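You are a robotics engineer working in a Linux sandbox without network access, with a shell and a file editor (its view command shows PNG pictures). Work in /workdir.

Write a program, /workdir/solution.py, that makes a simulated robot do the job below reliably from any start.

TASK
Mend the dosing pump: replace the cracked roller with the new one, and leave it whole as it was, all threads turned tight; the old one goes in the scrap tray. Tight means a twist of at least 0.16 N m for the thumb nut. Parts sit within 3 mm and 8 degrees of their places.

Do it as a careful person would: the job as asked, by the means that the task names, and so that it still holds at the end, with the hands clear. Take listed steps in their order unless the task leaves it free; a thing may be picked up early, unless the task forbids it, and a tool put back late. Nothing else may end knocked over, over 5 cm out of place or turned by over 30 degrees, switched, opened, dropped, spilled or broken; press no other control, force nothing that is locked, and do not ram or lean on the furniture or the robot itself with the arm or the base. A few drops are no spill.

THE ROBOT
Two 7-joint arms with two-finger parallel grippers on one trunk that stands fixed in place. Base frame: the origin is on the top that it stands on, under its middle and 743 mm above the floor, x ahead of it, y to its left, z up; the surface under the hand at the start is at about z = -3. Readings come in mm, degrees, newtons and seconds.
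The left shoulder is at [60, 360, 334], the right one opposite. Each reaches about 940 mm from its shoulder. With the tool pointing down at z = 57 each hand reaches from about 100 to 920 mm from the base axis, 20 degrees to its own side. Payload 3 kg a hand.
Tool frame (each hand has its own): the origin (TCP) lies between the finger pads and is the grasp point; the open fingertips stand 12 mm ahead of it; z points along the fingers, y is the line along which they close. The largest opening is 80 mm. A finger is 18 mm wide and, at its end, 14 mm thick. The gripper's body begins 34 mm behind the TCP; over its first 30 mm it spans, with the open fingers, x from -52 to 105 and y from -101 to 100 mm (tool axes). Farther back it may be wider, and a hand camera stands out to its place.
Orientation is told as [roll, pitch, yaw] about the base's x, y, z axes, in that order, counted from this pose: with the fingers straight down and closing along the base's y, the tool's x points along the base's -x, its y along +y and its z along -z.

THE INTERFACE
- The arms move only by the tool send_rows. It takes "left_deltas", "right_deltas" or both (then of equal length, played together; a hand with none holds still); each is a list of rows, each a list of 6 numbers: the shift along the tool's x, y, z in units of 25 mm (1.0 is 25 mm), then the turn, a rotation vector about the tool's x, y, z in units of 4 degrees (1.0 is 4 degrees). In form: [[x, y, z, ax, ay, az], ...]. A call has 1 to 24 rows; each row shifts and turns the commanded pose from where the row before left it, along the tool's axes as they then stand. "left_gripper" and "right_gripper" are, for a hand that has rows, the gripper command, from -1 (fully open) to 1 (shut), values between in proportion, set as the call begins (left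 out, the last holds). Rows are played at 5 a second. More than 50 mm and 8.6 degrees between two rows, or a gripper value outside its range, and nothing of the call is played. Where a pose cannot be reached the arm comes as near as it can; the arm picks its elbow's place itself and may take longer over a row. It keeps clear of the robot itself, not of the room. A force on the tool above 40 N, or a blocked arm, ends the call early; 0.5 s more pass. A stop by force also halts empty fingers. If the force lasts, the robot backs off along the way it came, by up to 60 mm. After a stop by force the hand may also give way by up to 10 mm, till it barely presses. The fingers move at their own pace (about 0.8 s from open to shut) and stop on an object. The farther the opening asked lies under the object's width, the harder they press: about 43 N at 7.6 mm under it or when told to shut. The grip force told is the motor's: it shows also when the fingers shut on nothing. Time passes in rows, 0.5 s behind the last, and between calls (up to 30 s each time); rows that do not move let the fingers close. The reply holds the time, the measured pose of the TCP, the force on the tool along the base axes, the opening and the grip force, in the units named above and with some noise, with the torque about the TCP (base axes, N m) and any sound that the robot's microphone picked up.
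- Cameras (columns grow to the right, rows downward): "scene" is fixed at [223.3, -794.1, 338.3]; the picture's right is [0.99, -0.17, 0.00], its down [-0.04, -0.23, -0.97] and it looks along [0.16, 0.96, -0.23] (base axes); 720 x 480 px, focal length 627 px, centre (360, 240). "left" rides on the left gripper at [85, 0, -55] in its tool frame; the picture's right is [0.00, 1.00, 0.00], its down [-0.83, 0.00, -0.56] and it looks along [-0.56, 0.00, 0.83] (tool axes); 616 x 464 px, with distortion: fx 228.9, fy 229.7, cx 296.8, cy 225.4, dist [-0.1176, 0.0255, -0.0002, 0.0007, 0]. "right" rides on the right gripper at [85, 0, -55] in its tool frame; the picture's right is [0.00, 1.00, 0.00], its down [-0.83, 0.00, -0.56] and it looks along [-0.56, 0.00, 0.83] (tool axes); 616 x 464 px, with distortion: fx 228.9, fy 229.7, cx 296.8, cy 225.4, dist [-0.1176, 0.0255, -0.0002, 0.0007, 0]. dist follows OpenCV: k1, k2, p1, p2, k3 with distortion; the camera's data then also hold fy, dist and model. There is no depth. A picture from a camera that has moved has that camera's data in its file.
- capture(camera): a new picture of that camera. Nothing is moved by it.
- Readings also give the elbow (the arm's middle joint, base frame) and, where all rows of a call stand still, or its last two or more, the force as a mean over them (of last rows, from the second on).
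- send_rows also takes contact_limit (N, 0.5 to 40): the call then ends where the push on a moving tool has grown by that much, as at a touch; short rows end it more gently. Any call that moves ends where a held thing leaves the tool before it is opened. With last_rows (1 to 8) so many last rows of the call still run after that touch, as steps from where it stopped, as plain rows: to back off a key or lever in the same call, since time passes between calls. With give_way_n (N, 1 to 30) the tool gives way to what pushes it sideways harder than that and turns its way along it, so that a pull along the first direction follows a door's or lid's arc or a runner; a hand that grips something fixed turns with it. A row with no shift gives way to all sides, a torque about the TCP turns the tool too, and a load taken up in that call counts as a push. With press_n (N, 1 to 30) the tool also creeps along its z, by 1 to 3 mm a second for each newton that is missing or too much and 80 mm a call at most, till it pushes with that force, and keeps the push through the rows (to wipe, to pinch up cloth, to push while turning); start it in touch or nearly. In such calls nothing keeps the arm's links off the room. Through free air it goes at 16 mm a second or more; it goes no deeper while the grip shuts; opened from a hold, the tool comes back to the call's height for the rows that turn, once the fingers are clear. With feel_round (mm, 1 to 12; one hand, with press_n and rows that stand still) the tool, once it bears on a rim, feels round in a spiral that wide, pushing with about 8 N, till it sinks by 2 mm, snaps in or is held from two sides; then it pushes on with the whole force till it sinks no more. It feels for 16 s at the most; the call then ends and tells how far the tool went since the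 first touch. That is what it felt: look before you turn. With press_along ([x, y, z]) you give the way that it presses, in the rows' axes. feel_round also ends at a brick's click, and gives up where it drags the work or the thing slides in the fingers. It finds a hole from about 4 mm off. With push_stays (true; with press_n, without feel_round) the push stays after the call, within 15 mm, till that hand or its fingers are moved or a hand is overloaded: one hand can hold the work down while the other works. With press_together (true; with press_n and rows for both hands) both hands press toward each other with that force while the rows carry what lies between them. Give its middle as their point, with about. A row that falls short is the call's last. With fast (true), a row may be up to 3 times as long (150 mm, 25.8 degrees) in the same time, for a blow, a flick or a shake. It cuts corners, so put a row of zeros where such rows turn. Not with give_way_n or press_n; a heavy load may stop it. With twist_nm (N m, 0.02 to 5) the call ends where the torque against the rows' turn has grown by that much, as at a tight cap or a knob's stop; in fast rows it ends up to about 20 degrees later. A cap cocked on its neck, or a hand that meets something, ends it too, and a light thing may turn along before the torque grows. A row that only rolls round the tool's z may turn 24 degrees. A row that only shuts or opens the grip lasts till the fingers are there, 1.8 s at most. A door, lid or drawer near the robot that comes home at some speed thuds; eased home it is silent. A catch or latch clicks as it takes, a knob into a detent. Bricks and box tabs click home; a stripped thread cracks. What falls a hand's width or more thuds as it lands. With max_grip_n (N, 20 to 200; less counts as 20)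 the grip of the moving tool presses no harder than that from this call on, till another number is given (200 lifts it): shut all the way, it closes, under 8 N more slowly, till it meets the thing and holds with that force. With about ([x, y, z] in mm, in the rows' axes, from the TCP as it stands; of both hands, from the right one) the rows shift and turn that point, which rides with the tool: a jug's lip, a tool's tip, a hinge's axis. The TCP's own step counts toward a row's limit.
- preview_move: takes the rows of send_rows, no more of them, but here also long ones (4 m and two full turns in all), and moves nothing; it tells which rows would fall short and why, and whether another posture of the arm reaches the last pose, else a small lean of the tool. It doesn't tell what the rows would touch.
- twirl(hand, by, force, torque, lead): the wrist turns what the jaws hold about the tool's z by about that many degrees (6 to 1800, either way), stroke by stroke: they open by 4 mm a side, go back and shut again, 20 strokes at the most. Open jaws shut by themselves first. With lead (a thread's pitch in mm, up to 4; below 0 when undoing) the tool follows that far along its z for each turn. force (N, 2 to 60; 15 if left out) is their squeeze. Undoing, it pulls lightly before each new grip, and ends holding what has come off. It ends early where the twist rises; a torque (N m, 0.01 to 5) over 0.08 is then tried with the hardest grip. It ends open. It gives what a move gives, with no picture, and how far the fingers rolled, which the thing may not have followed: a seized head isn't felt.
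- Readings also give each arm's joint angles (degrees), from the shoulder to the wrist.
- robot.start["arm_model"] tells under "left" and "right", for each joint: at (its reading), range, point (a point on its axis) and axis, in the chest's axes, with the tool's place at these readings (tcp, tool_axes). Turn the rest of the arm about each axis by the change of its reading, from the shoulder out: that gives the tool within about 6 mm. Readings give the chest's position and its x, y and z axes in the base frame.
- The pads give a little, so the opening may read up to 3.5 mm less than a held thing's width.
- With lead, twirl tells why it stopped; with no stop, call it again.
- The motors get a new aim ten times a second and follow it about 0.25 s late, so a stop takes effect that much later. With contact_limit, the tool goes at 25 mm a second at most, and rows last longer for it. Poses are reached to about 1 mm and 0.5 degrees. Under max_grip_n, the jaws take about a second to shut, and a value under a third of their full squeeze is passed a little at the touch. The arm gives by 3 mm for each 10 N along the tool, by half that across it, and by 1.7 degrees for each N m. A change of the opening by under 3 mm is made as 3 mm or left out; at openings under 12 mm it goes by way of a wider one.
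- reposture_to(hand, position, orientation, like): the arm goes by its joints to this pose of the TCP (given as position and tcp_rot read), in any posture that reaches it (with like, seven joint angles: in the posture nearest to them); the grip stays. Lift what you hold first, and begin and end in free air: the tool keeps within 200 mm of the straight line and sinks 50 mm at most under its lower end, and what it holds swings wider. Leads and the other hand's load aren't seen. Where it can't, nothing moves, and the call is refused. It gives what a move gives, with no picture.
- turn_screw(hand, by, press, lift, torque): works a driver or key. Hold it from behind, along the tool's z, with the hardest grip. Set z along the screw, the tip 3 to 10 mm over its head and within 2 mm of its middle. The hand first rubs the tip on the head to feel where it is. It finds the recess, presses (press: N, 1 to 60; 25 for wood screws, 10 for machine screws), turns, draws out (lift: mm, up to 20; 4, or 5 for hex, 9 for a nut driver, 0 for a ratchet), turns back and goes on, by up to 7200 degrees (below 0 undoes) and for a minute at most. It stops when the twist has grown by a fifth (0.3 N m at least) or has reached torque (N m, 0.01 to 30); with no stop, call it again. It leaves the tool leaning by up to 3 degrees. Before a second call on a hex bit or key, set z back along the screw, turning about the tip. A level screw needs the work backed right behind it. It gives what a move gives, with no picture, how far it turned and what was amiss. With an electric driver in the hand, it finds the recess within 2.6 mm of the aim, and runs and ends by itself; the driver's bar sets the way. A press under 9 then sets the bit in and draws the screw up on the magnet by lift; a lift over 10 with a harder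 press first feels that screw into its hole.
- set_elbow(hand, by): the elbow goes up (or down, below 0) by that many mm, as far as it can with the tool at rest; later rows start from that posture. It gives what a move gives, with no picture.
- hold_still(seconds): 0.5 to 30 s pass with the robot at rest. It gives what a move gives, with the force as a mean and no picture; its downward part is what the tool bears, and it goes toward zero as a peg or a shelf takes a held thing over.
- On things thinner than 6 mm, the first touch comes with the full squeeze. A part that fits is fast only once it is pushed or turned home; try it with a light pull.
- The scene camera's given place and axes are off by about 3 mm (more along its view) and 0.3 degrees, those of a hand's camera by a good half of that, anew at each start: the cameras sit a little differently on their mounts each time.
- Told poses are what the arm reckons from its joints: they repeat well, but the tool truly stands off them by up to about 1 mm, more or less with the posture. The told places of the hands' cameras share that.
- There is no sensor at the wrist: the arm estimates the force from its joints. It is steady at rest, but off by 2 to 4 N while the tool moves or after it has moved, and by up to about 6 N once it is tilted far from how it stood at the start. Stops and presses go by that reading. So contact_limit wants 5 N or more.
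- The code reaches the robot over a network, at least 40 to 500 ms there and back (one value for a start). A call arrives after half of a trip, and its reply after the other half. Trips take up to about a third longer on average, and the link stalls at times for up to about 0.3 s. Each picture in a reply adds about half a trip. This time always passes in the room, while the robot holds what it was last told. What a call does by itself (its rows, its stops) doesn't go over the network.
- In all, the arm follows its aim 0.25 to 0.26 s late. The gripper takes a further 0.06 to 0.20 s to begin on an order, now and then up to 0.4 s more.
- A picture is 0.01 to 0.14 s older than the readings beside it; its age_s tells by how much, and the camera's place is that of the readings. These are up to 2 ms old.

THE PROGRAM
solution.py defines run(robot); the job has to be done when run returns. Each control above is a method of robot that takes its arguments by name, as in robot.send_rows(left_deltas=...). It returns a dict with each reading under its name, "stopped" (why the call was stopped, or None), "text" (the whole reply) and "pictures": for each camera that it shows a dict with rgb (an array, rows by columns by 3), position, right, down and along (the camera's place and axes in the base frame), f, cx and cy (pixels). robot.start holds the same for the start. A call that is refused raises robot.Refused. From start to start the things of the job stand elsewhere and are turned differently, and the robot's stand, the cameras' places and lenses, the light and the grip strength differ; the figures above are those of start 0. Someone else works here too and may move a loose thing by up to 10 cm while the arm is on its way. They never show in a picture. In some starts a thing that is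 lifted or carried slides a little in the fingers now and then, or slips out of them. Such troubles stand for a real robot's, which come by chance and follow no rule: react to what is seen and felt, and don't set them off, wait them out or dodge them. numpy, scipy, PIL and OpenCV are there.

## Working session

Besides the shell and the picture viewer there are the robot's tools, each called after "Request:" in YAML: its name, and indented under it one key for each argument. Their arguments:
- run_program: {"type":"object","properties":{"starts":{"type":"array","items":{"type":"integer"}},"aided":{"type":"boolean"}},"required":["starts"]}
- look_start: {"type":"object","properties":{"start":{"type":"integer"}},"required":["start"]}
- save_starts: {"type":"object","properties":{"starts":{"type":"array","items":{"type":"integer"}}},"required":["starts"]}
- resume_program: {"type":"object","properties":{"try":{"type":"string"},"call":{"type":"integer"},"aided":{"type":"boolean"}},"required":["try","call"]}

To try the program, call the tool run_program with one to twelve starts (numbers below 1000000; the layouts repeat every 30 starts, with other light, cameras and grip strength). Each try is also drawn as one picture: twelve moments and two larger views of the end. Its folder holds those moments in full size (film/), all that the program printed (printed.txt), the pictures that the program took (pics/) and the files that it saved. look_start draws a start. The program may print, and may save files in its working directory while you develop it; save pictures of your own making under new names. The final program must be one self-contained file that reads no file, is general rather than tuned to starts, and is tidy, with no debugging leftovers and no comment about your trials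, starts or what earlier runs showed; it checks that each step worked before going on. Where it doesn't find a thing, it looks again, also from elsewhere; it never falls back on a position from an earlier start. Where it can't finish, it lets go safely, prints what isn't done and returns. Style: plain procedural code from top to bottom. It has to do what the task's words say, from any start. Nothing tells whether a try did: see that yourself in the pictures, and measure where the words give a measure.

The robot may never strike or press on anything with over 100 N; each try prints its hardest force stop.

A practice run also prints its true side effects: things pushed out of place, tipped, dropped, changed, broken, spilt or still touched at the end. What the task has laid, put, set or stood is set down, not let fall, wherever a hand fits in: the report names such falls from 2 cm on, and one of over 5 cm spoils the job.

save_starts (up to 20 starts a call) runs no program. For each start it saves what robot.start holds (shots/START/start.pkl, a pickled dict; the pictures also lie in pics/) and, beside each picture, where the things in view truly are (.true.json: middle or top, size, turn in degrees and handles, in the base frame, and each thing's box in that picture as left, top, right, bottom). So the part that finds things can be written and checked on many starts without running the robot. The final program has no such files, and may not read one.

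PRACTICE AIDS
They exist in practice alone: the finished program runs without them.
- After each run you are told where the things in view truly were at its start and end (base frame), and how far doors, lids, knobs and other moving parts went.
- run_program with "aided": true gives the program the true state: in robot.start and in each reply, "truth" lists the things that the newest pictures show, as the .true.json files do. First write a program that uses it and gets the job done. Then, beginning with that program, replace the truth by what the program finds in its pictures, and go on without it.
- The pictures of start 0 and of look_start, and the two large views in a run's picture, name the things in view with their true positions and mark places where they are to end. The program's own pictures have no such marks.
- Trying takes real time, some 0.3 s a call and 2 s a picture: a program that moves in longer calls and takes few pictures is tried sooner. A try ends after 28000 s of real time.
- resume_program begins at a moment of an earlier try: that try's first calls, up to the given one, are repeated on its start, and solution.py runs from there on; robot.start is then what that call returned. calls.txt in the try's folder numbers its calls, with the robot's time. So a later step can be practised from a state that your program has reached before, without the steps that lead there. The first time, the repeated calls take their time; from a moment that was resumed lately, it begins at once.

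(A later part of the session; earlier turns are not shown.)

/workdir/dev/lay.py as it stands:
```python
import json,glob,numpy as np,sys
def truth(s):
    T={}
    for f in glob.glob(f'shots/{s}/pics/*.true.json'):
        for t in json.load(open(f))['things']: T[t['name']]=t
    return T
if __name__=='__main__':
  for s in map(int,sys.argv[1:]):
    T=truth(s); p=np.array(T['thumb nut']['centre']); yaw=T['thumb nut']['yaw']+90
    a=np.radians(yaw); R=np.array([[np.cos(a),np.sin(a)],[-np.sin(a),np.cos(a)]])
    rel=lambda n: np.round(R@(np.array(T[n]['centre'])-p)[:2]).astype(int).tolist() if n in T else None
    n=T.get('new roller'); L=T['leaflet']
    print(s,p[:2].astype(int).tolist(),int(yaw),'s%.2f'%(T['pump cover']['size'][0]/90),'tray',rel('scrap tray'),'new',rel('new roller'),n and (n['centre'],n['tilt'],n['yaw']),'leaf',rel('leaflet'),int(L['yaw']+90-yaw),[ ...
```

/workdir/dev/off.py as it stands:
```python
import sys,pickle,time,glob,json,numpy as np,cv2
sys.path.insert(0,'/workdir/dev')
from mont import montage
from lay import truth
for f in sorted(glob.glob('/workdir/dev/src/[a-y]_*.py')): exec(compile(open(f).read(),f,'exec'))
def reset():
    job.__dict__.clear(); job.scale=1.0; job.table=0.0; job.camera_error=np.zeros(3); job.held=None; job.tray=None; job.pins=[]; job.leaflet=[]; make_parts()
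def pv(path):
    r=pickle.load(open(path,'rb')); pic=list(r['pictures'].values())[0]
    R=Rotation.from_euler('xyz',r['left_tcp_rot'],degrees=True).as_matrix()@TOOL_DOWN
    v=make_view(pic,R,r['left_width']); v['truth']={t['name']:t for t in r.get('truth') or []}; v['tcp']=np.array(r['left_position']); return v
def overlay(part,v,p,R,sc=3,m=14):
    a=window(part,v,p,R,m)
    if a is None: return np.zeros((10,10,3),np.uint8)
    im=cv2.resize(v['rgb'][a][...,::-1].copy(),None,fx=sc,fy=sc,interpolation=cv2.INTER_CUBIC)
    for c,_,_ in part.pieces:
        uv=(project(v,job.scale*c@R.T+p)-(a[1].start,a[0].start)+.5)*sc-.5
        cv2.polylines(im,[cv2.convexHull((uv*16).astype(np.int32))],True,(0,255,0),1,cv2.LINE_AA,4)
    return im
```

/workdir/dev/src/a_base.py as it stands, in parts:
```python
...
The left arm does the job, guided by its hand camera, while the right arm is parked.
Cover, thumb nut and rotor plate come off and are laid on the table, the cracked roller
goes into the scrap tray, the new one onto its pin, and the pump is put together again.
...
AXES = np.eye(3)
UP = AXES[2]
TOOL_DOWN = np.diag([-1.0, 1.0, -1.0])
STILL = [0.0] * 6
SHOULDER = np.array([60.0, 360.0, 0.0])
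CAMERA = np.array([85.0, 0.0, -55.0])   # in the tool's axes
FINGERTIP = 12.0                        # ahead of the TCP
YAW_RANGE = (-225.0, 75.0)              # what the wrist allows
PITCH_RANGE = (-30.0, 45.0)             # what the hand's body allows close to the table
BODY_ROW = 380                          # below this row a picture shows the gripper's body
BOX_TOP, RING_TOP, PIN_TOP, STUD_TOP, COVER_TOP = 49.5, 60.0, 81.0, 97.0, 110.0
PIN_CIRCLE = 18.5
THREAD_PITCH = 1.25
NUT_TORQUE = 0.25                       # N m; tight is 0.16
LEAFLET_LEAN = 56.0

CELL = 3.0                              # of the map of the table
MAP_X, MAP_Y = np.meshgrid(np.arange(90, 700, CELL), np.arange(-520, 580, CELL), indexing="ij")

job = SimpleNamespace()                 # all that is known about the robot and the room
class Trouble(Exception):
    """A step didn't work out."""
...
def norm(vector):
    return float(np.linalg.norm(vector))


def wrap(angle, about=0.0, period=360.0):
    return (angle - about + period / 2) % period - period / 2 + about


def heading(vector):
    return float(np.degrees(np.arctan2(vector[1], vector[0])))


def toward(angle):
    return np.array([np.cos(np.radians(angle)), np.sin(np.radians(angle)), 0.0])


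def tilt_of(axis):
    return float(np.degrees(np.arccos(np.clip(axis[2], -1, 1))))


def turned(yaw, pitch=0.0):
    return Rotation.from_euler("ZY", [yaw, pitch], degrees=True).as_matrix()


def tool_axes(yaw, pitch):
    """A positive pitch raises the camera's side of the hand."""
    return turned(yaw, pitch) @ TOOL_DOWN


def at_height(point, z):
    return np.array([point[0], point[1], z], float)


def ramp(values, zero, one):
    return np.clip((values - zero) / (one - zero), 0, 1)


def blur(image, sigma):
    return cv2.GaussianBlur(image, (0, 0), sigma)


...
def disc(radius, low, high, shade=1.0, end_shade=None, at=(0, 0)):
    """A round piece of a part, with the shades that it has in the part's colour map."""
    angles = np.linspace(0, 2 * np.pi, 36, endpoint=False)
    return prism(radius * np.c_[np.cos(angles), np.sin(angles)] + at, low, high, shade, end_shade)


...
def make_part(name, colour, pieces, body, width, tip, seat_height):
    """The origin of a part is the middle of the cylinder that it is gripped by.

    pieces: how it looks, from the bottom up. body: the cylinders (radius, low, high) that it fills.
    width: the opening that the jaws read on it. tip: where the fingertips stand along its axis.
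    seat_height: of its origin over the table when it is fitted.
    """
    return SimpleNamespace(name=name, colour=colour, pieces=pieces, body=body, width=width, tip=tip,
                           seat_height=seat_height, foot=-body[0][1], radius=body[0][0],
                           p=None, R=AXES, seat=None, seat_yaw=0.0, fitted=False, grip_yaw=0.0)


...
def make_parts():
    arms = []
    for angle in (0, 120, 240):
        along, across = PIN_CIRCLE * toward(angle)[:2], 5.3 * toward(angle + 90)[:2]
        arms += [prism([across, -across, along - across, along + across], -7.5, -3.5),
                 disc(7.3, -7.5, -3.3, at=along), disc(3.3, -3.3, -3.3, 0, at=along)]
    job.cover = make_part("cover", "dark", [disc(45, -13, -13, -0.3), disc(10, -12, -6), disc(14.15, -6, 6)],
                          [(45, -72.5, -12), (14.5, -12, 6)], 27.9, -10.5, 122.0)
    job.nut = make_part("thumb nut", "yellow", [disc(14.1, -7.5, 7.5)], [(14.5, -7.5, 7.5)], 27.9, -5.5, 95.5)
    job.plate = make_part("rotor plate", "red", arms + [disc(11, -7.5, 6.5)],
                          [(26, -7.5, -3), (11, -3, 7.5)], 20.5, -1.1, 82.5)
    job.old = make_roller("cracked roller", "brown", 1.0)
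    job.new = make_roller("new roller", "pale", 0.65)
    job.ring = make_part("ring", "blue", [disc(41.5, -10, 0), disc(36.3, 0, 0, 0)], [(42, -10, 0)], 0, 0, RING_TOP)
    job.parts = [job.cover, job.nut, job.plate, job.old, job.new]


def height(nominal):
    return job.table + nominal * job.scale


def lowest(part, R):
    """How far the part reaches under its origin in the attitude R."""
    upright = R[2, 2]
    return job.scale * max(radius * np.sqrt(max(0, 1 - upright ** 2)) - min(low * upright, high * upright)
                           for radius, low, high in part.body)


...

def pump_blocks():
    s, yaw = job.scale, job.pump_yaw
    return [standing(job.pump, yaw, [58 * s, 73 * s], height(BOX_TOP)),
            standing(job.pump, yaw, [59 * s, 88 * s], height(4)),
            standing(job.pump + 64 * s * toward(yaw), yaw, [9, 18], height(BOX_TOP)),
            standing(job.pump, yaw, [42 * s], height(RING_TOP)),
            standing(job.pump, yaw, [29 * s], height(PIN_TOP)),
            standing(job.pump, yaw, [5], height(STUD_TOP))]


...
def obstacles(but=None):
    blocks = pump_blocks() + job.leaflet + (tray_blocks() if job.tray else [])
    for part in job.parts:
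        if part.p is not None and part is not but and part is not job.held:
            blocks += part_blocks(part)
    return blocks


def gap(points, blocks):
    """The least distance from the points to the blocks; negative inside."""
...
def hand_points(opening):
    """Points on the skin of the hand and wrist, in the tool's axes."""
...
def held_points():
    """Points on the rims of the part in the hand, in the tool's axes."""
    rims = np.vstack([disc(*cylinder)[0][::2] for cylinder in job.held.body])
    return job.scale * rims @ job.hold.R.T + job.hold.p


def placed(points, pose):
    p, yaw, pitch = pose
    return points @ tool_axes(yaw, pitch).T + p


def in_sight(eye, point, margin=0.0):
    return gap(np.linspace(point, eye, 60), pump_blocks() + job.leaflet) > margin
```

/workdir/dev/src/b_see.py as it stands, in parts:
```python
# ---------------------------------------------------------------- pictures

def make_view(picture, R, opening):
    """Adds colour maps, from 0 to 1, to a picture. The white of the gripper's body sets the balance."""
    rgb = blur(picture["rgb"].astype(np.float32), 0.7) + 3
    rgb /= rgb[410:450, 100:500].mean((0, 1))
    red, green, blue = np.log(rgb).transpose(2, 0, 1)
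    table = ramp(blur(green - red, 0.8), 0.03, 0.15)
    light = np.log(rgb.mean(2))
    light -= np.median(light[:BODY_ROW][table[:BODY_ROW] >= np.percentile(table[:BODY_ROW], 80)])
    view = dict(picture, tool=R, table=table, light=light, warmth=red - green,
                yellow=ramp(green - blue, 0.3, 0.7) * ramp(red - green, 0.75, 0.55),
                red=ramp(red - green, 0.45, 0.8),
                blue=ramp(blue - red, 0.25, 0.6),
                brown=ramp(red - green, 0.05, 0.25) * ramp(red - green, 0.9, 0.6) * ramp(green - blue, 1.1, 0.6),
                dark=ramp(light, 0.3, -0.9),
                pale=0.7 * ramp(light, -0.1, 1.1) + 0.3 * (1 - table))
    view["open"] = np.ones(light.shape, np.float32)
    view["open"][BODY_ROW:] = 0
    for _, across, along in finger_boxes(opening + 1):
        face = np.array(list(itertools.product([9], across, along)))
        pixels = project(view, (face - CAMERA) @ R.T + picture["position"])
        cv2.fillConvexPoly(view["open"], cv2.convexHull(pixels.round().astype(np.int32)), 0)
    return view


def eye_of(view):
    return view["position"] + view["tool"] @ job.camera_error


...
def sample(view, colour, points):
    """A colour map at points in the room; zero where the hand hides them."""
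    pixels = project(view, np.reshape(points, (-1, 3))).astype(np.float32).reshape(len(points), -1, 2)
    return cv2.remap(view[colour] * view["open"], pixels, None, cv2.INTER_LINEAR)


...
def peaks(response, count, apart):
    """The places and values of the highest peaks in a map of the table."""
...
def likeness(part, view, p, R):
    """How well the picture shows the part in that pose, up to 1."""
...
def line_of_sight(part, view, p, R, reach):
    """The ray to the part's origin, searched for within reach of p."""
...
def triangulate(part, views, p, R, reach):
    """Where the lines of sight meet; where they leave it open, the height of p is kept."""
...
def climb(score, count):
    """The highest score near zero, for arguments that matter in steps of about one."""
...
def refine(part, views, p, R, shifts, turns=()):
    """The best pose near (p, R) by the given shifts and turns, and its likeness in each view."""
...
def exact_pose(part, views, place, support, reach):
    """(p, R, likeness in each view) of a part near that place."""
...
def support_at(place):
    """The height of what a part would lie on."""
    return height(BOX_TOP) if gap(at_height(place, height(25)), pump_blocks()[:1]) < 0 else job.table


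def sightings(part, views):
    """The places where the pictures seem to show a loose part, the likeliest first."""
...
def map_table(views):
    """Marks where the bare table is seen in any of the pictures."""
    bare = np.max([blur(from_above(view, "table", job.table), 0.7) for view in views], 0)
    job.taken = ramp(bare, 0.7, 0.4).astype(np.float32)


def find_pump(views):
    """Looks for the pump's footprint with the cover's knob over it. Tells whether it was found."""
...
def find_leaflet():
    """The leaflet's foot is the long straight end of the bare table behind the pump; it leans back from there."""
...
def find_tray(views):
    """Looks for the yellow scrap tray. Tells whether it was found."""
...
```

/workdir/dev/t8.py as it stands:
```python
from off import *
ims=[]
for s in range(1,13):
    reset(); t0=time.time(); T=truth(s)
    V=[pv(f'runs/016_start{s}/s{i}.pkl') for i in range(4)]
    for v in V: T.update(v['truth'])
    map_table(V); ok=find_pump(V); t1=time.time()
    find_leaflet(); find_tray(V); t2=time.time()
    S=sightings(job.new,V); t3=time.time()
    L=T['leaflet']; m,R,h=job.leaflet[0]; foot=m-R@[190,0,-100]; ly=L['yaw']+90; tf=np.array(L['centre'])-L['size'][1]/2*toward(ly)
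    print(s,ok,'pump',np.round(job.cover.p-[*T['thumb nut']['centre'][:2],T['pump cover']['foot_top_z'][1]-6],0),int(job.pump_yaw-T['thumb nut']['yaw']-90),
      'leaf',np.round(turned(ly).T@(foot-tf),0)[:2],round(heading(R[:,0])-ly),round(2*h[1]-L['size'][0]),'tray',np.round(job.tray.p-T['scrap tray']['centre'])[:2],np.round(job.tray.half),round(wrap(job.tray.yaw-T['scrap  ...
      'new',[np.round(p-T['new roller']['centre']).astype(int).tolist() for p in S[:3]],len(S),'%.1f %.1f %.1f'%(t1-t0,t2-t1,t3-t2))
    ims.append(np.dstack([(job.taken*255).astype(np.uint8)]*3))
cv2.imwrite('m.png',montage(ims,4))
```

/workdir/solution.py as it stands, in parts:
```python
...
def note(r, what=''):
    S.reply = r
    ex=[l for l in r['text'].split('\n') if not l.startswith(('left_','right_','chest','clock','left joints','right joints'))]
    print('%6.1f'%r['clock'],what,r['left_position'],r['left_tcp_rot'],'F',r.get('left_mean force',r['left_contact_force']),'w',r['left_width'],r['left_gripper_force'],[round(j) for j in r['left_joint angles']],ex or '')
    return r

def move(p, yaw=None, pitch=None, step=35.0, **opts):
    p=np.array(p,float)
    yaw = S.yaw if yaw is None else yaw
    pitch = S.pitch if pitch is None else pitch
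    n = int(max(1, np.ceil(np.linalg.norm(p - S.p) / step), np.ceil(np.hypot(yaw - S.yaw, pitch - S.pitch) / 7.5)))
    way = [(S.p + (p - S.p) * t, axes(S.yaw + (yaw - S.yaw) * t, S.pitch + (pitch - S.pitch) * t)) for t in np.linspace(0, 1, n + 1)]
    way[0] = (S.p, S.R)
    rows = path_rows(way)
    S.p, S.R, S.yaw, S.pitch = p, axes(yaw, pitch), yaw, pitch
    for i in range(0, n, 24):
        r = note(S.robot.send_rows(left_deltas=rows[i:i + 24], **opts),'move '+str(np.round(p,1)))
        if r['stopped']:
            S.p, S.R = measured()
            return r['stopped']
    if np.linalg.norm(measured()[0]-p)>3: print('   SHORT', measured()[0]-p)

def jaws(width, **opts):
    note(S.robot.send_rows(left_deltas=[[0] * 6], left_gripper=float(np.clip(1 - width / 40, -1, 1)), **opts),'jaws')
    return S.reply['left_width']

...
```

```bash
cd /workdir/dev/src; python - <<'E'
s=open('b_see.py').read()
a=s.index('def make_view'); b=s.index('    view = dict(picture')
s=s[:a]+'''def channels(picture):
    return np.log(blur(picture["rgb"].astype(np.float32), 0.7) + 3)


def tints(logs):
    return np.diff(logs - job.white, axis=-1)


def learn_colours(picture):
    """Takes white from the gripper's body, and the table's tint from a picture that is mostly table."""
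    logs = channels(picture)
    job.white = logs[410:450, 100:500].mean((0, 1))
    job.white -= job.white.mean()
    job.table_tint = np.median(tints(logs[:200]), (0, 1))


def make_view(picture, R, opening):
    """Adds colour maps, from 0 to 1, to a picture."""
    logs = channels(picture)
    red, green, blue = (logs - job.white).transpose(2, 0, 1)
    table = ramp(np.linalg.norm(blur(tints(logs), 0.8) - job.table_tint, axis=2) / norm(job.table_tint), 0.85, 0.3)
    light = np.log(np.exp(logs).mean(2))
    light -= np.median(light[:BODY_ROW][table[:BODY_ROW] >= np.percentile(table[:BODY_ROW], 85)])
'''+s[b:]
open('b_see.py','w').write(s)
E
cat > c_move.py <<'E'
# ---------------------------------------------------------------- moving the arm

def measured(hand="left"):
    R = Rotation.from_euler("xyz", job.reply[hand + "_tcp_rot"], degrees=True).as_matrix() @ TOOL_DOWN
    return np.array(job.reply[hand + "_position"], float), R


def rebase():
    """Goes on from the measured pose instead of the commanded one."""
    job.p, job.R = measured()
    yaw, job.pitch, _ = Rotation.from_matrix(job.R @ TOOL_DOWN).as_euler("ZYX", degrees=True)
    job.yaw = wrap(yaw, job.yaw)


def take_in(reply):
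    """Keeps track of the hand and of the part in it. Returns why the call was stopped, if it was."""
    job.reply, stopped, part = reply, reply["stopped"] or "", job.held
    if stopped:
        rebase()
    if part:
        p, R = measured()
        part.p, part.R = p + R @ job.hold.p, R @ job.hold.R
        if "left the tool" in stopped or reply["left_width"] < 0.6 * part.width:
            job.held = None
            raise Trouble(f"the {part.name} has slipped out of the fingers")
    return stopped


def route(start, end, step, turn=7.5):
    """Poses (p, yaw, pitch) from start to end, on a line that bends round the shoulder."""
    ends = []
    for p, yaw, pitch in (start, end):
        ends.append(np.array([norm((p - SHOULDER)[:2]), heading(p - SHOULDER), p[2], yaw, pitch]))
    change = ends[1] - ends[0]
    length = norm([change[0], max(ends[0][0], ends[1][0]) * np.radians(change[1]), change[2]])
    count = int(max(1, np.ceil(length / step), np.ceil(norm(change[3:]) / turn)))
    return [(at_height(SHOULDER + radius * toward(bearing), z), yaw, pitch)
            for radius, bearing, z, yaw, pitch in np.linspace(*ends, count + 1)]


def rows_through(p, R, poses):
    rows = []
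    for next_p, yaw, pitch in poses:
        next_R = tool_axes(yaw, pitch)
        turn = Rotation.from_matrix(R.T @ next_R).as_rotvec(degrees=True)
        rows.append(np.r_[R.T @ (next_p - p) / 25, turn / 4].tolist())
        p, R = next_p, next_R
    return rows


def play(poses, **options):
    for first in range(0, len(poses), 24):
        some = poses[first:first + 24]
        rows = rows_through(job.p, job.R, some)
        job.p, job.yaw, job.pitch = some[-1]
        job.R = tool_axes(job.yaw, job.pitch)
        stopped = take_in(job.robot.send_rows(left_deltas=rows, **options))
        if stopped:
            return stopped
    return ""


def move(p, yaw=None, pitch=None, step=30.0, **options):
    """Moves in a line. Returns why it was stopped, if it was."""
    end = (p, job.yaw if yaw is None else yaw, job.pitch if pitch is None else pitch)
    return play(route((job.p, job.yaw, job.pitch), end, step)[1:], **options)


def move_freely(p, yaw=None, pitch=None, step=30.0):
    if move(p, yaw, pitch, step):
        raise Trouble("the arm has met something on its way")


def settle(p, yaw, pitch):
    """Moves to a pose nearby and corrects what the arm has missed it by."""
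    move_freely(p, yaw, pitch, 12)
    for _ in range(3):
        here, R = measured()
        if norm((here - p)[:2]) < 0.4 and abs(here[2] - p[2]) < 0.8 and norm(R - tool_axes(yaw, pitch)) < 0.015:
            break
        if norm(here - p) > 5:
            raise Trouble("the arm falls short of its aim")
        rebase()
        move_freely(p, yaw, pitch)


def carried_points():
    points = hand_points(job.reply["left_width"])
    return np.vstack([points, held_points()]) if job.held else points


def clear_height(poses, z, margin):
    """The least height of the TCP, from z upward, at which the hand has room in all these poses."""
    points, blocks = carried_points(), obstacles()
    cloud = np.vstack([placed(points, (at_height(p, 0), yaw, pitch)) for p, yaw, pitch in poses])
    z = max(z, job.table + margin - cloud[:, 2].min())
    while gap(cloud + z * UP, blocks) < margin:
        z += 6
    return z


def way_to(pose, step, turn):
    """Up, across and down to the pose, over all that is in the way."""
    here, (p, yaw, pitch) = (job.p, job.yaw, job.pitch), pose
    z = clear_height(route(here, pose, 15), max(job.p[2], p[2]), 12)
    corners = [here, (at_height(job.p, z), job.yaw, job.pitch), (at_height(p, z), yaw, pitch), pose]
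    return [route(a, b, step, turn)[1:] for a, b in zip(corners, corners[1:])
            if norm(a[0] - b[0]) + abs(a[1] - b[1]) + abs(a[2] - b[2]) > 0.01]


def travel(p, yaw, pitch):
    for leg in way_to((p, yaw, pitch), 22 if job.held else 35, 7.5):
        if play(leg):
            raise Trouble("the arm has met something on its way")


def reachable(*poses):
    """Whether the arm reaches the poses, one after the other."""
    way = sum(way_to(poses[0], 70, 25), [])[-20:] + list(poses)
    text = job.robot.preview_move(left_deltas=rows_through(job.p, job.R, way))["text"]
    short = re.search(r"fall short: row ([^(]*)", text)
    return not short or max(map(int, re.findall(r"\d+", short.group(1)))) <= len(way) - len(poses)


def feel_down(z, expected, limit=6.0):
    """Lowers the hand toward z till it touches. A stop well above the expected height has to repeat to count."""
    for _ in range(2):
        if not move(at_height(job.p, z), step=2, contact_limit=limit):
            return False
        if job.p[2] < expected + 2:
            break
        limit += 2
    return True


def press(newtons, rows=8, **options):
    """Pushes along the tool with that force."""
    take_in(job.robot.send_rows(left_deltas=[STILL] * rows, press_n=newtons, **options))
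    rebase()


def set_jaws(opening):
    take_in(job.robot.send_rows(left_deltas=[STILL], left_gripper=1 - opening / 40))


def opening_for(part):
    return part.width * job.scale + 14


def let_go():
    part, job.held = job.held, None
    set_jaws(opening_for(part))


def park_right_arm():
    p, R = measured("right")
    lifted, aside = p + 60 * UP, np.array([350.0, -560.0, 520.0])
    way = np.vstack([np.linspace(p, lifted, 3)[1:], np.linspace(lifted, aside, 22)[1:]])
    job.reply = job.robot.send_rows(right_deltas=rows_through(p, R, [(point, 0, 0) for point in way]))


# ---------------------------------------------------------------- looking

def look():
    picture = job.robot.capture(camera="left")["pictures"]["left"]
    if job.white is None:
        learn_colours(picture)
    return make_view(picture, measured()[1], job.reply["left_width"])


def stance(place):
    """A yaw and pitch in which the arm can hold the camera over that place."""
    lean = np.clip((420 - norm((place - SHOULDER)[:2])) / 180, 0, 1)
    return lean * np.clip(heading(place - SHOULDER), -60, 60), lean * 30


def look_from(eye, yaw, pitch):
    p = eye - tool_axes(yaw, pitch) @ CAMERA
    travel(at_height(p, clear_height([(p, yaw, pitch)], p[2], 15)), yaw, pitch)
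    return look()


def look_closely(point, distance=130.0):
    """Two pictures from the sides and one from straight above."""
    yaw, pitch = stance(point)
    above = point + distance * UP
    eyes = [above + 65 * toward(yaw + side) for side in (90, -90, 0, 45, -45)]
    eyes.sort(key=lambda eye: not in_sight(eye, point + 0.15 * (eye - point), 10))
    return [look_from(eye, yaw, pitch) for eye in eyes[:2] + [above]]


def look_over_table(wider=False):
    """Pictures of the whole work area from high above."""
    places = [(400, 200), (520, 50), (400, -100), (290, 30)]
    if wider:
        places = [(330, 380), (540, 330), (580, 0), (520, -250), (330, -230)]
    views = []
    for place in places:
        travel(at_height(place, 345), 0, 20)
        views.append(look())
    return views


def pin_down(part, point):
    """Looks at a point from close by and, if the part is there, notes its pose. Tells whether it is."""
    views = look_closely(point)
    p, R, likes = exact_pose(part, views, point, support_at(point), 14)
    if np.median(likes) < SURE[part.colour] or likes[-1] < 0.7 * SURE[part.colour]:
        return False
    if tilt_of(R[:, 2]) < 7:
        R = turned(heading(R[:, 0]))
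        resting = support_at(p) + part.foot * job.scale
        p = at_height(p, resting) if abs(p[2] - resting) < 2.5 else p
    part.p, part.R = p, R
    return True


def locate(part):
    """Finds a loose part: first where it was last, then round about, then all over the table."""
    if part.p is not None and pin_down(part, part.p):
        return
    last, part.p = part.p, None
    for attempt in range(0 if last is not None else 1, 3):
        views = look_closely(at_height(last, job.table), 290) if attempt == 0 else look_over_table(attempt == 2)
        for point in sightings(part, views)[:3]:
            if pin_down(part, point):
                return
    raise Trouble(f"the {part.name} is nowhere to be seen")


E
cat > d_hand.py <<'E'
# ---------------------------------------------------------------- picking up and setting down

def over_seat(part):
    return part.seat is not None and norm((part.p - part.seat)[:2]) < 3 and tilt_of(part.R[:, 2]) < 7


def in_yaw_range(yaw, period=360.0):
    """The yaws within the wrist's range that are the same as this one."""
    return np.arange(wrap(yaw, YAW_RANGE[0] + period / 2, period), YAW_RANGE[1], period)


def grip_pose(part, axis, yaw, pitch):
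    """Where the TCP stands to grip the part, whose upper end lies toward axis."""
    ahead = tool_axes(yaw, pitch)[:, 2]
    slant = norm(np.cross(axis, ahead))
    past_middle = -part.tip * job.scale * (1 - slant) + 7 * slant
    p = part.p + 3 * slant * axis + (past_middle - FINGERTIP) * ahead
    corner = FINGERTIP * -ahead[2] + 9 * norm(ahead[:2])
    return at_height(p, max(p[2], part.p[2] - lowest(part, part.R) + corner + 1.5)), yaw, pitch


def backed_off(pose, distance):
    p, yaw, pitch = pose
    return p - distance * tool_axes(yaw, pitch)[:, 2], yaw, pitch


def grip_choices(part):
    """(cost, axis, yaw, pitch): the ways to grip the part; those along its axis cost least."""
    axis, choices = part.R[:, 2], []
    tilt = tilt_of(axis)
    if tilt < 30:
        yaws = in_yaw_range(heading(part.R[:, 0]), 60) if part is job.plate else in_yaw_range(part.grip_yaw, 15)
        choices += [(3 * tilt + 3 * abs(pitch) + abs(yaw - part.grip_yaw) / 10, axis, yaw, pitch)
                    for yaw in yaws for pitch in (0, 15, 30, 40)]
    if tilt >= 7:
        for end in [axis, -axis] if tilt > 60 and len(part.body) == 1 else [axis]:
            for turn, limit in ((0, PITCH_RANGE[1]), (180, PITCH_RANGE[0])):
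                for yaw, share in itertools.product(in_yaw_range(heading(end) + turn), (1, 0.67, 0.33, 0)):
                    pitch = share * np.clip(limit, -tilt, tilt)
                    choices.append((tilt - abs(pitch) + abs(yaw) / 20, end, yaw, pitch))
    return choices


def choose_grip(part):
    """The best grip that has room and is within reach, as (axis, pose)."""
    if over_seat(part):
        return UP, grip_pose(part, UP, part.seat_grip_yaw, 0)
    points, blocks, ranked = hand_points(opening_for(part)), obstacles(but=part), []
    for cost, axis, yaw, pitch in grip_choices(part):
        pose = grip_pose(part, axis, yaw, pitch)
        room = gap(np.vstack([placed(points, pose), placed(points, backed_off(pose, 30))]), blocks)
        cost += 200 * sum(abs(yaw - bad[1]) + abs(pitch - bad[2]) < 25 and norm(pose[0] - bad[0]) < 20
                          for bad in job.failed_grips)
        if room > 2:
            ranked.append((cost + 4 * max(0, 10 - room), axis, pose))
    for _, axis, pose in sorted(ranked, key=lambda choice: choice[0]):
        if reachable(backed_off(pose, 30), pose):
            return axis, pose
    raise Trouble(f"there is no room to grip the {part.name}")


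def still_there(part):
    """A last look before the fingers go down round the part."""
    view = look()
    if not in_sight(eye_of(view), part.p, 0.5 * min(part.radius, 14)):
        return True
    p = triangulate(part, [view], part.p, part.R, 8)
    p, _, likes = refine(part, [view], p, part.R, AXES[:2])
    return norm(p - part.p) < 3.5 and likes[0] > 0.6 * SURE[part.colour]


def note_hold(part):
    """Notes how the part sits in the closed fingers, which have centred and squared it."""
    p, R = measured()
    attitude = R.T @ part.R
    square = Rotation.align_vectors([attitude[:, 2] * [1, 0, 1]], [attitude[:, 2]])[0].as_matrix()
    job.held, part.fitted = part, False
    job.hold = SimpleNamespace(p=R.T @ (part.p - p) * [1, 0, 1], R=square @ attitude, pitch=job.pitch, seen=None)


def pick_up(part):
    """Grips the part and lifts it clear. Tells whether it was still where it had been seen."""
    set_jaws(opening_for(part))
    axis, pose = choose_grip(part)
    if axis @ part.R[:, 2] < 0:
        part.R = part.R @ TOOL_DOWN
    travel(*backed_off(pose, 30))
    settle(*backed_off(pose, 22))
    if not part.fitted and not still_there(part):
        return False
    job.failed_grips.append(pose)
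    if move(pose[0], step=3, contact_limit=7) and norm(job.p - pose[0]) > 2:
        raise Trouble(f"the fingers have met something on the way to the {part.name}")
    settle(*pose)
    set_jaws(0)
    if abs(job.reply["left_width"] - part.width * job.scale) > 3:
        set_jaws(opening_for(part))
        part.fitted = False
        raise Trouble(f"the fingers have missed the {part.name}")
    job.failed_grips.pop()
    note_hold(part)
    part.grip_yaw = pose[1]
    lift_clear()
    return True


def lift_clear():
    """Draws the part straight up, slowly at first: it may sit tight on a pin or in its seat."""
    start = job.p
    if in_sight(eye_of(view := look()), job.held.p, 8):
        job.hold.seen = seen_in_hand(view)
    move_freely(start + 12 * UP, step=2)
    move_freely(start + 32 * UP, step=5)


def upright_pitch():
    """The pitch of the tool at which the part in the hand stands upright."""
    return float(np.degrees(np.arctan2(job.hold.R[0, 2], -job.hold.R[2, 2])))


def seen_in_hand(view):
    """The pose of the held part in the tool's axes as the picture shows it, and the likeness."""
    part, (p, R) = job.held, measured()
    start = triangulate(part, [view], p + R @ job.hold.p, R @ job.hold.R, 6)
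    turns = [R[:, 1]] + ([part.R[:, 2]] if part is job.plate else [])
    found_p, found_R, likes = refine(part, [view], start, R @ job.hold.R, R.T, turns)
    return R.T @ (found_p - p), R.T @ found_R, likes[0]


def hold_has_changed():
    """Looks whether the part has slid in the fingers, and if so notes how it sits now."""
    p, R, like = seen_in_hand(look())
    before_p, before_R, _ = job.hold.seen or (job.hold.p, job.hold.R, 1)
    shift, turn = (p - before_p) * [1, 0, 1], R @ before_R.T
    if norm(shift) < 2 and np.degrees(Rotation.from_matrix(turn).magnitude()) < 5:
        return False
    job.hold.p, job.hold.R, job.hold.seen = job.hold.p + shift, turn @ job.hold.R, (p, R, like)
    return True


def held_squarely():
    depth = FINGERTIP + job.held.tip * job.scale
    return abs(upright_pitch()) < 4 and abs(job.hold.p[0]) < 2 and abs(job.hold.p[2] - depth) < 3


def pose_for(point, yaw, pitch):
    """The pose of the tool that brings the origin of the held part to that point."""
    return point - tool_axes(yaw, pitch) @ job.hold.p, yaw, pitch


def resting_pose(place, support, yaw, pitch):
    return pose_for(at_height(place, support + lowest(job.held, tool_axes(yaw, pitch) @ job.hold.R)), yaw, pitch)


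def set_down(pose):
    """Lowers the held part till it touches, and lets go."""
    p, yaw, pitch = pose
    travel(p + 15 * UP, yaw, pitch)
    if not feel_down(p[2] - 10, p[2]) or job.p[2] > p[2] + 10:
        raise Trouble(f"the {job.held.name} doesn't come to rest where it should")
    part = job.held
    let_go()
    if tilt_of(part.R[:, 2]) < 35:
        part.R = turned(heading(part.R[:, 0]))
    move_freely(*backed_off((job.p, yaw, pitch), 25), step=12)


def free_places(part):
    """Places on the bare table, near the pump but out of the way of the other things, the best first."""
    bare = cv2.distanceTransform((job.taken < 0.5).astype(np.uint8), cv2.DIST_L2, 5) * CELL
    reach = np.hypot(MAP_X - SHOULDER[0], MAP_Y - SHOULDER[1])
    cost = np.hypot(MAP_X - job.pump[0], MAP_Y - job.pump[1]) + np.maximum(0, 370 - reach)
    others = [(other.p, other is job.cover) for other in job.parts
              if other is not part and other.p is not None and not other.fitted]
    for p, tall in others + [(job.tray.p, False)]:
        apart = 170 if tall or part is job.cover else 90
        cost += 3 * np.maximum(0, apart - np.hypot(MAP_X - p[0], MAP_Y - p[1]))
    usable = (bare > part.radius + 20) & (reach > 320) & (reach < 700) & (MAP_X > 190)
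    return [place for place, value in peaks(np.where(usable, -cost, -np.inf), 150, 14) if value > -np.inf]


def lay_aside():
    """Sets the held part down on the table: upright if the wrist can right it, else as it lay."""
    part, wanted = job.held, upright_pitch()
    pitch = np.clip(wanted, *PITCH_RANGE)
    later = [0]
    if abs(wanted - pitch) > 31:
        pitch, later = job.hold.pitch, [PITCH_RANGE[1]]
    hand, blocks = hand_points(opening_for(part)), obstacles()
    yaws = sorted(in_yaw_range(part.grip_yaw, 30), key=lambda yaw: abs(yaw - part.grip_yaw) + abs(yaw + 40))[:6]
    for place, yaw in itertools.product(free_places(part), yaws):
        pose = resting_pose(place, job.table, yaw, pitch)
        cloud = [placed(hand, (pose[0], yaw, lean)) for lean in [pitch] + later] + [placed(held_points(), pose)]
        if gap(np.vstack(cloud), blocks) > 15 and reachable((pose[0] + 15 * UP, yaw, pitch), pose):
            part.grip_yaw = yaw
            return set_down(pose)
    raise Trouble(f"there is no room to set the {part.name} down")


def fetch(part):
    """Ends with the loose part in the hand, held any way round."""
    for _ in range(4):
        if not part.fitted:
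            locate(part)
        if pick_up(part):
            return
    raise Trouble(f"the {part.name} doesn't stay where it was seen")


def bring_over_seat(part, entry):
    """Ends with the part held squarely, with its foot just over the nominal height entry above its seat."""
    for _ in range(8):
        if job.held is None:
            fetch(part)
        while held_squarely():
            yaw = part.seat_grip_yaw
            if part in (job.cover, job.plate):
                yaw = wrap(part.seat_yaw + job.yaw - heading(part.R[:, 0]), np.mean(YAW_RANGE))
            point = at_height(part.seat, height(entry + part.foot))
            travel(*pose_for(point + 12 * UP, yaw, upright_pitch()))
            if not hold_has_changed():
                return settle(*pose_for(point + 3 * UP, yaw, upright_pitch()))
        lay_aside()
    raise Trouble(f"the {part.name} can't be held squarely")


E
cat > e_job.py <<'E'
# ---------------------------------------------------------------- the steps of the job

def survey():
    """Finds the pump, the leaflet, the scrap tray and, roughly, the new roller."""
    views = []
    for wider in (False, True):
        views += look_over_table(wider)
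        map_table(views)
        if find_pump(views) and find_tray(views):
            job.table = job.cover.p[2] - job.cover.seat_height
            find_leaflet()
            job.new.p = next(iter(sightings(job.new, views)), None)
            return
    raise Trouble("the pump or the scrap tray is nowhere to be seen")


def sight_knob(views):
    """Finds the knob and, from pictures with the hand turned differently, how far the camera is off sideways."""
    cover, rows, values = job.cover, [], []
    job.camera_error = np.zeros(3)
    for view in views:
        ray = line_of_sight(cover, view, cover.p, AXES, 12)
        if ray is None:
            raise Trouble("the cover's knob isn't in the picture")
        across = AXES - np.outer(ray, ray)
        rows.append(across @ np.c_[AXES, -view["tool"][:, :2]])
        values.append(across @ eye_of(view))
    rough = np.linalg.lstsq(np.vstack(rows), np.concatenate(values), rcond=None)[0]

    def score(u):
        job.camera_error, job.scale = np.r_[rough[3:] + u[3:5], 0], 1 + 0.025 * u[5]
        return np.mean([likeness(cover, view, rough[:3] + u[:3], AXES) for view in views])

    best = climb(score, 6)
    if score(best) < SURE["dark"] or norm(job.camera_error) > 9:
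        raise Trouble("the cover's knob can't be made out")
    cover.p = rough[:3] + best[:3]


def measure_pump():
    """Finds the pump's axis by sight, its height by touch and its scale with the jaws."""
    cover = job.cover
    set_jaws(50)
    views = [look_from(cover.p + 130 * UP, 0, 0)]
    for yaw in (-160, 0):
        travel(cover.p + 42 * UP, yaw, 0)
        views.append(look())
    sight_knob(views)
    touch = cover.p + (FINGERTIP + (COVER_TOP - cover.seat_height) * job.scale) * UP
    settle(touch + 12 * UP, 0, 0)
    if not feel_down(touch[2] - 10, touch[2] + 3) or abs(job.p[2] - touch[2]) > 9:
        raise Trouble("the fingers don't find the top of the cover")
    top = job.p[2] - FINGERTIP
    settle(at_height(cover.p, job.p[2] + 1.5), 0, 0)
    set_jaws(0)
    scale = (job.reply["left_width"] + 0.035 * job.reply["left_gripper_force"]) / 29.3
    set_jaws(opening_for(cover))
    if abs(scale - job.scale) > 0.06:
        raise Trouble("the knob isn't as wide as it looks")
    job.scale, job.table, job.pump = scale, top - COVER_TOP * scale, at_height(cover.p, 0)
    job.camera_error[2] = cover.p[2] - height(cover.seat_height)
    note_seat(cover, job.pump, 0, 0)


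def note_seat(part, place, yaw, grip_yaw):
    part.seat, part.seat_yaw = at_height(place, height(part.seat_height)), yaw
    part.p, part.R, part.fitted = part.seat, turned(yaw), True
    part.seat_grip_yaw = part.grip_yaw = grip_yaw


def take_off(part):
    """Takes a part off the pump and lays it on the table."""
    if job.held is None:
        if not part.fitted:
            locate(part)
            if support_at(part.p) == job.table:
                return
        fetch(part)
    lay_aside()


def take_cover_off():
    take_off(job.cover)


def sight_on_axis(part, views, turns=()):
    """The pose of a part that sits on the pump's axis, if the pictures show it there."""
    start = at_height(job.pump, height(part.seat_height))
    R = max((turned(yaw) for yaw in (range(0, 120, 10) if part is job.plate else [0])),
            key=lambda R: sum(likeness(part, view, start, R) for view in views))
    p, R, likes = refine(part, views, triangulate(part, views, start, R, 6), R, AXES, turns)
    if np.median(likes) < SURE[part.colour] or norm((p - start)[:2]) > 2.5:
        raise Trouble(f"the {part.name} isn't to be seen on the pump")
    return p, R


def twirl(**options):
    job.reply = job.robot.twirl(hand="left", **options)
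    job.yaw = np.mean(YAW_RANGE)
    rebase()
    return job.reply["stopped"] or ""


def nut_rise():
    """How far the nut between the open fingers stands over its seat; None if it isn't on the stud."""
    view, nut = look(), job.nut
    guess = max((nut.seat + rise * UP for rise in range(-2, 13)), key=lambda p: likeness(nut, view, p, AXES))
    p, _, likes = refine(nut, [view], guess, AXES, [UP])
    return p[2] - nut.seat[2] if likes[0] > 0.8 * SURE["yellow"] else None


def reach_for_nut():
    pose = grip_pose(job.nut, UP, job.nut.seat_grip_yaw, 0)
    set_jaws(opening_for(job.nut))
    travel(*backed_off(pose, 22))
    settle(*backed_off(pose, 16))
    if move(pose[0], step=3, contact_limit=7) and norm(job.p - pose[0]) > 2:
        raise Trouble("the fingers have met something on the way to the thumb nut")
    settle(*pose)


def unscrew_nut():
    """Turns the nut off the stud and ends holding it."""
    nut = job.nut
    reach_for_nut()
    for _ in range(7):
        if "come off" in twirl(by=-1500, force=30, torque=1.0, lead=-THREAD_PITCH):
            nut.p = at_height(measured()[0], job.p[2] - FINGERTIP - nut.tip * job.scale)
            note_hold(nut)
            return lift_clear()
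        rise = nut_rise()
        if rise is None:
            nut.fitted = False
            raise Trouble("the thumb nut has left the stud")
        nut.p = nut.seat + rise * UP
    raise Trouble("the thumb nut doesn't come off")


def take_nut_off():
    nut = job.nut
    if nut.seat is None:
        p, _ = sight_on_axis(nut, look_closely(at_height(job.pump, height(nut.seat_height))))
        job.pump = at_height((job.pump + p) / 2, 0)
        note_seat(nut, job.pump, 0, 0)
    if nut.fitted:
        unscrew_nut()
    take_off(nut)


def take_plate_off():
    plate = job.plate
    if plate.seat is None:
        p, R = sight_on_axis(plate, look_closely(at_height(job.pump, height(plate.seat_height))), [UP])
        yaw = heading(R[:, 0])
        note_seat(plate, p, yaw, wrap(yaw, -45, 120))
        job.pins = [at_height(p + PIN_CIRCLE * job.scale * toward(yaw + turn), height(job.old.seat_height))
                    for turn in (0, 120, 240)]
    take_off(plate)


def find_cracked_roller():
    """The cracked roller is the discoloured one."""
    views = look_closely(at_height(job.pump, height(job.old.seat_height)))
    face = job.scale * disc(7, 11, 11)[0][None]
    stains = [np.mean([np.median(sample(view, "warmth", pin + face) - 0.3 * sample(view, "light", pin + face))
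                       for view in views]) for pin in job.pins]
    if max(stains) - np.median(stains) < 0.15:
        raise Trouble("the cracked roller can't be told from the others")
    pin = job.pins[np.argmax(stains)]
    yaw = wrap(heading(job.pump - pin), -60, 180)
    note_seat(job.old, pin, 0, yaw)
    job.new.seat, job.new.seat_grip_yaw = job.old.seat, yaw


def look_at_tray():
    """Finds the tray again from close by, as it may have been moved."""
    for _ in range(4):
        last = job.tray.p
        if not find_tray([look_from(at_height(last, height(190)) - [45, 0, 0], 0, 0)]):
            find_tray(look_over_table())
        elif norm(job.tray.p - last) < 10:
            return
    raise Trouble("the scrap tray is nowhere to be seen")


def in_tray(part):
    inside = np.abs(turned(job.tray.yaw).T @ (part.p - job.tray.p))[:2] < job.tray.half - 5
    return inside.all() and part.p[2] < height(24)


def lower_into_tray():
    hand, blocks = hand_points(opening_for(job.old)), obstacles()
    nearer = toward(heading(job.pump - job.tray.p))
    for pitch, shift, yaw in itertools.product((0, -15, 15, -28), (0, 15), (0, -45, -90, 30, -135, -180)):
        pose = resting_pose(job.tray.p + shift * nearer, height(4), yaw, pitch)
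        if gap(placed(hand, pose), blocks) > 5 and reachable((pose[0] + 15 * UP, yaw, pitch), pose):
            return set_down(pose)
    raise Trouble("the hand can't get into the scrap tray")


def scrap_cracked_roller():
    old = job.old
    for _ in range(4):
        if job.held is None and not old.fitted:
            locate(old)
            look_at_tray()
            if in_tray(old):
                return
        if job.held is None:
            fetch(old)
        look_at_tray()
        lower_into_tray()
    raise Trouble("the cracked roller isn't in the scrap tray")


def proud_by(part):
    """How far the part in the hand still stands over its seat."""
    return part.p[2] - part.seat[2]


def push_home(part, newtons):
    """Lowers the held part onto its seat, feeling for the way where it lands on an edge."""
    home = job.p[2] - proud_by(part)
    for _ in range(3):
        feel_down(home - 4, home, 8)
        if proud_by(part) < 3:
            break
        press(12, feel_round=4)
    press(newtons)
    if proud_by(part) > 2:
        raise Trouble(f"the {part.name} doesn't go onto its seat")


def check_seated(part):
    """Looks whether the part that was let go sits at its place."""
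    part.p, part.R = part.seat, turned(part.seat_yaw)
    views = look_closely(part.seat)
    p, _, likes = refine(part, views, triangulate(part, views, part.p, part.R, 5), part.R, AXES)
    if norm(p - part.seat) > 3 or np.median(likes) < 0.7 * SURE[part.colour]:
        raise Trouble(f"the {part.name} doesn't sit at its place")
    part.fitted = True


def fit_new_roller():
    bring_over_seat(job.new, PIN_TOP)
    push_home(job.new, 15)
    let_go()
    check_seated(job.new)


def refit_plate():
    bring_over_seat(job.plate, STUD_TOP)
    push_home(job.plate, 15)
    let_go()
    check_seated(job.plate)


def screw_nut_on():
    nut = job.nut
    bring_over_seat(nut, STUD_TOP)
    if not feel_down(job.p[2] - 12, job.p[2] - 3, 8):
        raise Trouble("the thumb nut doesn't meet the stud")
    job.held = None
    for _ in range(7):
        stopped = twirl(by=1800, force=15, torque=NUT_TORQUE, lead=THREAD_PITCH)
        rise = nut_rise()
        if rise is None:
            raise Trouble("the thumb nut has left the stud")
        nut.p = nut.seat + rise * UP
        if "torque asked" in stopped and rise < 2:
            return check_seated(nut)
    raise Trouble("the thumb nut doesn't come tight")


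def refit_cover():
    cover = job.cover
    bring_over_seat(cover, RING_TOP)
    home = job.p[2] - proud_by(cover)
    feel_down(home - 2, home + 1.5, 8)
    if proud_by(cover) > 4:
        press(12, feel_round=4)
    press(30, rows=12)
    if "snap" not in job.reply["text"] and proud_by(cover) > 0.7:
        raise Trouble("the cover doesn't snap home")
    let_go()
    check_seated(cover)


def draw_back():
    """Frees the hand after a step has gone wrong, keeping hold of what it has."""
    rebase()
    move(job.p + 25 * UP, step=6)


def carry_out(step):
    """Tries a step till it works. Tells whether it did."""
    for _ in range(6):
        try:
            if job.tangled:
                draw_back()
                job.tangled = False
            step()
            return True
        except (Trouble, job.robot.Refused) as trouble:
            print(f"Trying again: {trouble}.")
            job.tangled = True
    return False


def retire():
    """Sets down what the hand still holds, and takes the hand away from the work."""
    if job.held:
        lay_aside()
    move_freely(at_height(job.p, max(job.p[2], job.table + 240)))


def run(robot):
    job.__dict__.update(robot=robot, reply=robot.start, yaw=0.0, held=None, tangled=False, failed_grips=[],
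                        white=None, camera_error=np.zeros(3), scale=1.0, table=0.0,
                        pump=None, pins=[], leaflet=[], tray=None)
    make_parts()
    park_right_arm()
    rebase()
    steps = [("finding the things on the table", survey),
             ("measuring the pump", measure_pump),
             ("taking the cover off", take_cover_off),
             ("taking the thumb nut off", take_nut_off),
             ("taking the rotor plate off", take_plate_off),
             ("finding the cracked roller", find_cracked_roller),
             ("putting the cracked roller in the scrap tray", scrap_cracked_roller),
             ("fitting the new roller", fit_new_roller),
             ("putting the rotor plate back", refit_plate),
             ("screwing the thumb nut tight", screw_nut_on),
             ("putting the cover back", refit_cover)]
    while steps and carry_out(steps[0][1]):
        steps.pop(0)
    carry_out(retire)
    print("Not done: " + ", ".join(task for task, _ in steps) + "." if steps else "The pump is mended.")
E
python - <<'E'
s=open('a_base.py').read()
s=s.replace('''LEAFLET_LEAN = 56.0
''','''LEAFLET_LEAN = 56.0

SURE = dict(dark=0.4, yellow=0.5, red=0.5, brown=0.4, pale=0.6)   # the likeness from which a part counts as seen
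''')
s=s.replace('''def pump_blocks():
    s, yaw = job.scale, job.pump_yaw
''','''def pump_blocks():
    if job.pump is None:
        return []
    s, yaw = job.scale, job.pump_yaw
''')
s=s.replace('''    job.ring = make_part("ring", "blue", [disc(41.5, -10, 0), disc(36.3, 0, 0, 0)], [(42, -10, 0)], 0, 0, RING_TOP)
''','')
s=s.replace("seat=None, seat_yaw=0.0, fitted=False, grip_yaw=0.0)","grip_yaw=0.0, fitted=False, seat=None, seat_yaw=0.0, seat_grip_yaw=0.0)")
open('a_base.py','w').write(s)
s=open('b_see.py').read()
s=s.replace('''                blue=ramp(blue - red, 0.25, 0.6),
''','')
open('b_see.py','w').write(s)
E
cat > z_harness.py <<'E'


# ================= practice harness (not in the final file)
import pickle as _pk, time as _time, traceback as _tb, sys as _sys, functools as _ft
_L = open('log.txt', 'w'); _T = {}; _REC = []; _N = SimpleNamespace(calls=0, pics=0, depth=0, clock=0)
def _log(*a):
    _L.write('  ' * _N.depth + ' '.join(str(x) for x in a) + '\n'); _L.flush()
def _r(x, n=1): return np.round(np.asarray(x, float), n).tolist()
_NAMES = {'cover': 'pump cover'}
def _truth_origin(part):
    t = _T.get(_NAMES.get(part.name, part.name))
    if not t: return None
    c = np.array(t['centre'])
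    if part.name == 'cover' and t['tilt'] < 20: c[2] = t['foot_top_z'][1] - 6 * job.scale
    if part.name == 'rotor plate': c = c - 4.2 * job.scale * toward(t['yaw'] - 90)
    return c, t['tilt'], t['yaw']
class _Proxy:
    def __init__(s, robot):
        s._r = robot; s.start = robot.start; s.Refused = robot.Refused
    def __getattr__(s, name):
        def call(**kw):
            r = getattr(s._r, name)(**kw)
            if name != 'preview_move': _N.calls += 1
            for t in r.get('truth') or []: _T[t['name']] = t
            rec = {k: v for k, v in r.items() if k != 'pictures'}
            if name == 'capture':
                _N.pics += 1
                pic = dict(r['pictures']['left']); cv2.imwrite('v%03d.png' % _N.pics, pic.pop('rgb')[..., ::-1]); rec['pic'] = pic; rec['n'] = _N.pics
                rec['R'] = measured()[1]; rec['width'] = job.reply['left_width']; rec['tcp'] = measured()[0]
                rec['state'] = dict(white=job.white, table_tint=getattr(job, 'table_tint', None), camera_error=job.camera_error.copy(), scale=job.scale, table=job.table)
                _log('. pic', _N.pics, 'call', _N.calls)
            elif name == 'preview_move':
                if 'short' in r['text']: _log('. preview', len(kw['left_deltas']), r['text'][:130].replace('\n', ' '))
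            else:
                _N.clock = r['clock']
                ex = [l for l in r['text'].split('\n') if not l.startswith(('left_', 'right_', 'chest', 'clock', 'left joints', 'right joints'))]
                o = {k: v for k, v in kw.items() if 'deltas' not in k}
                h = ''
                if job.held and r.get('truth') and any(t['name'] == _NAMES.get(job.held.name, job.held.name) for t in r['truth']):
                    c, ti, ya = _truth_origin(job.held); R = Rotation.from_euler('xyz', r['left_tcp_rot'], degrees=True).as_matrix() @ TOOL_DOWN
                    h = 'HOLD %s err %s tilt %s' % (job.held.name, _r(R.T @ (c - r['left_position']) - job.hold.p), ti)
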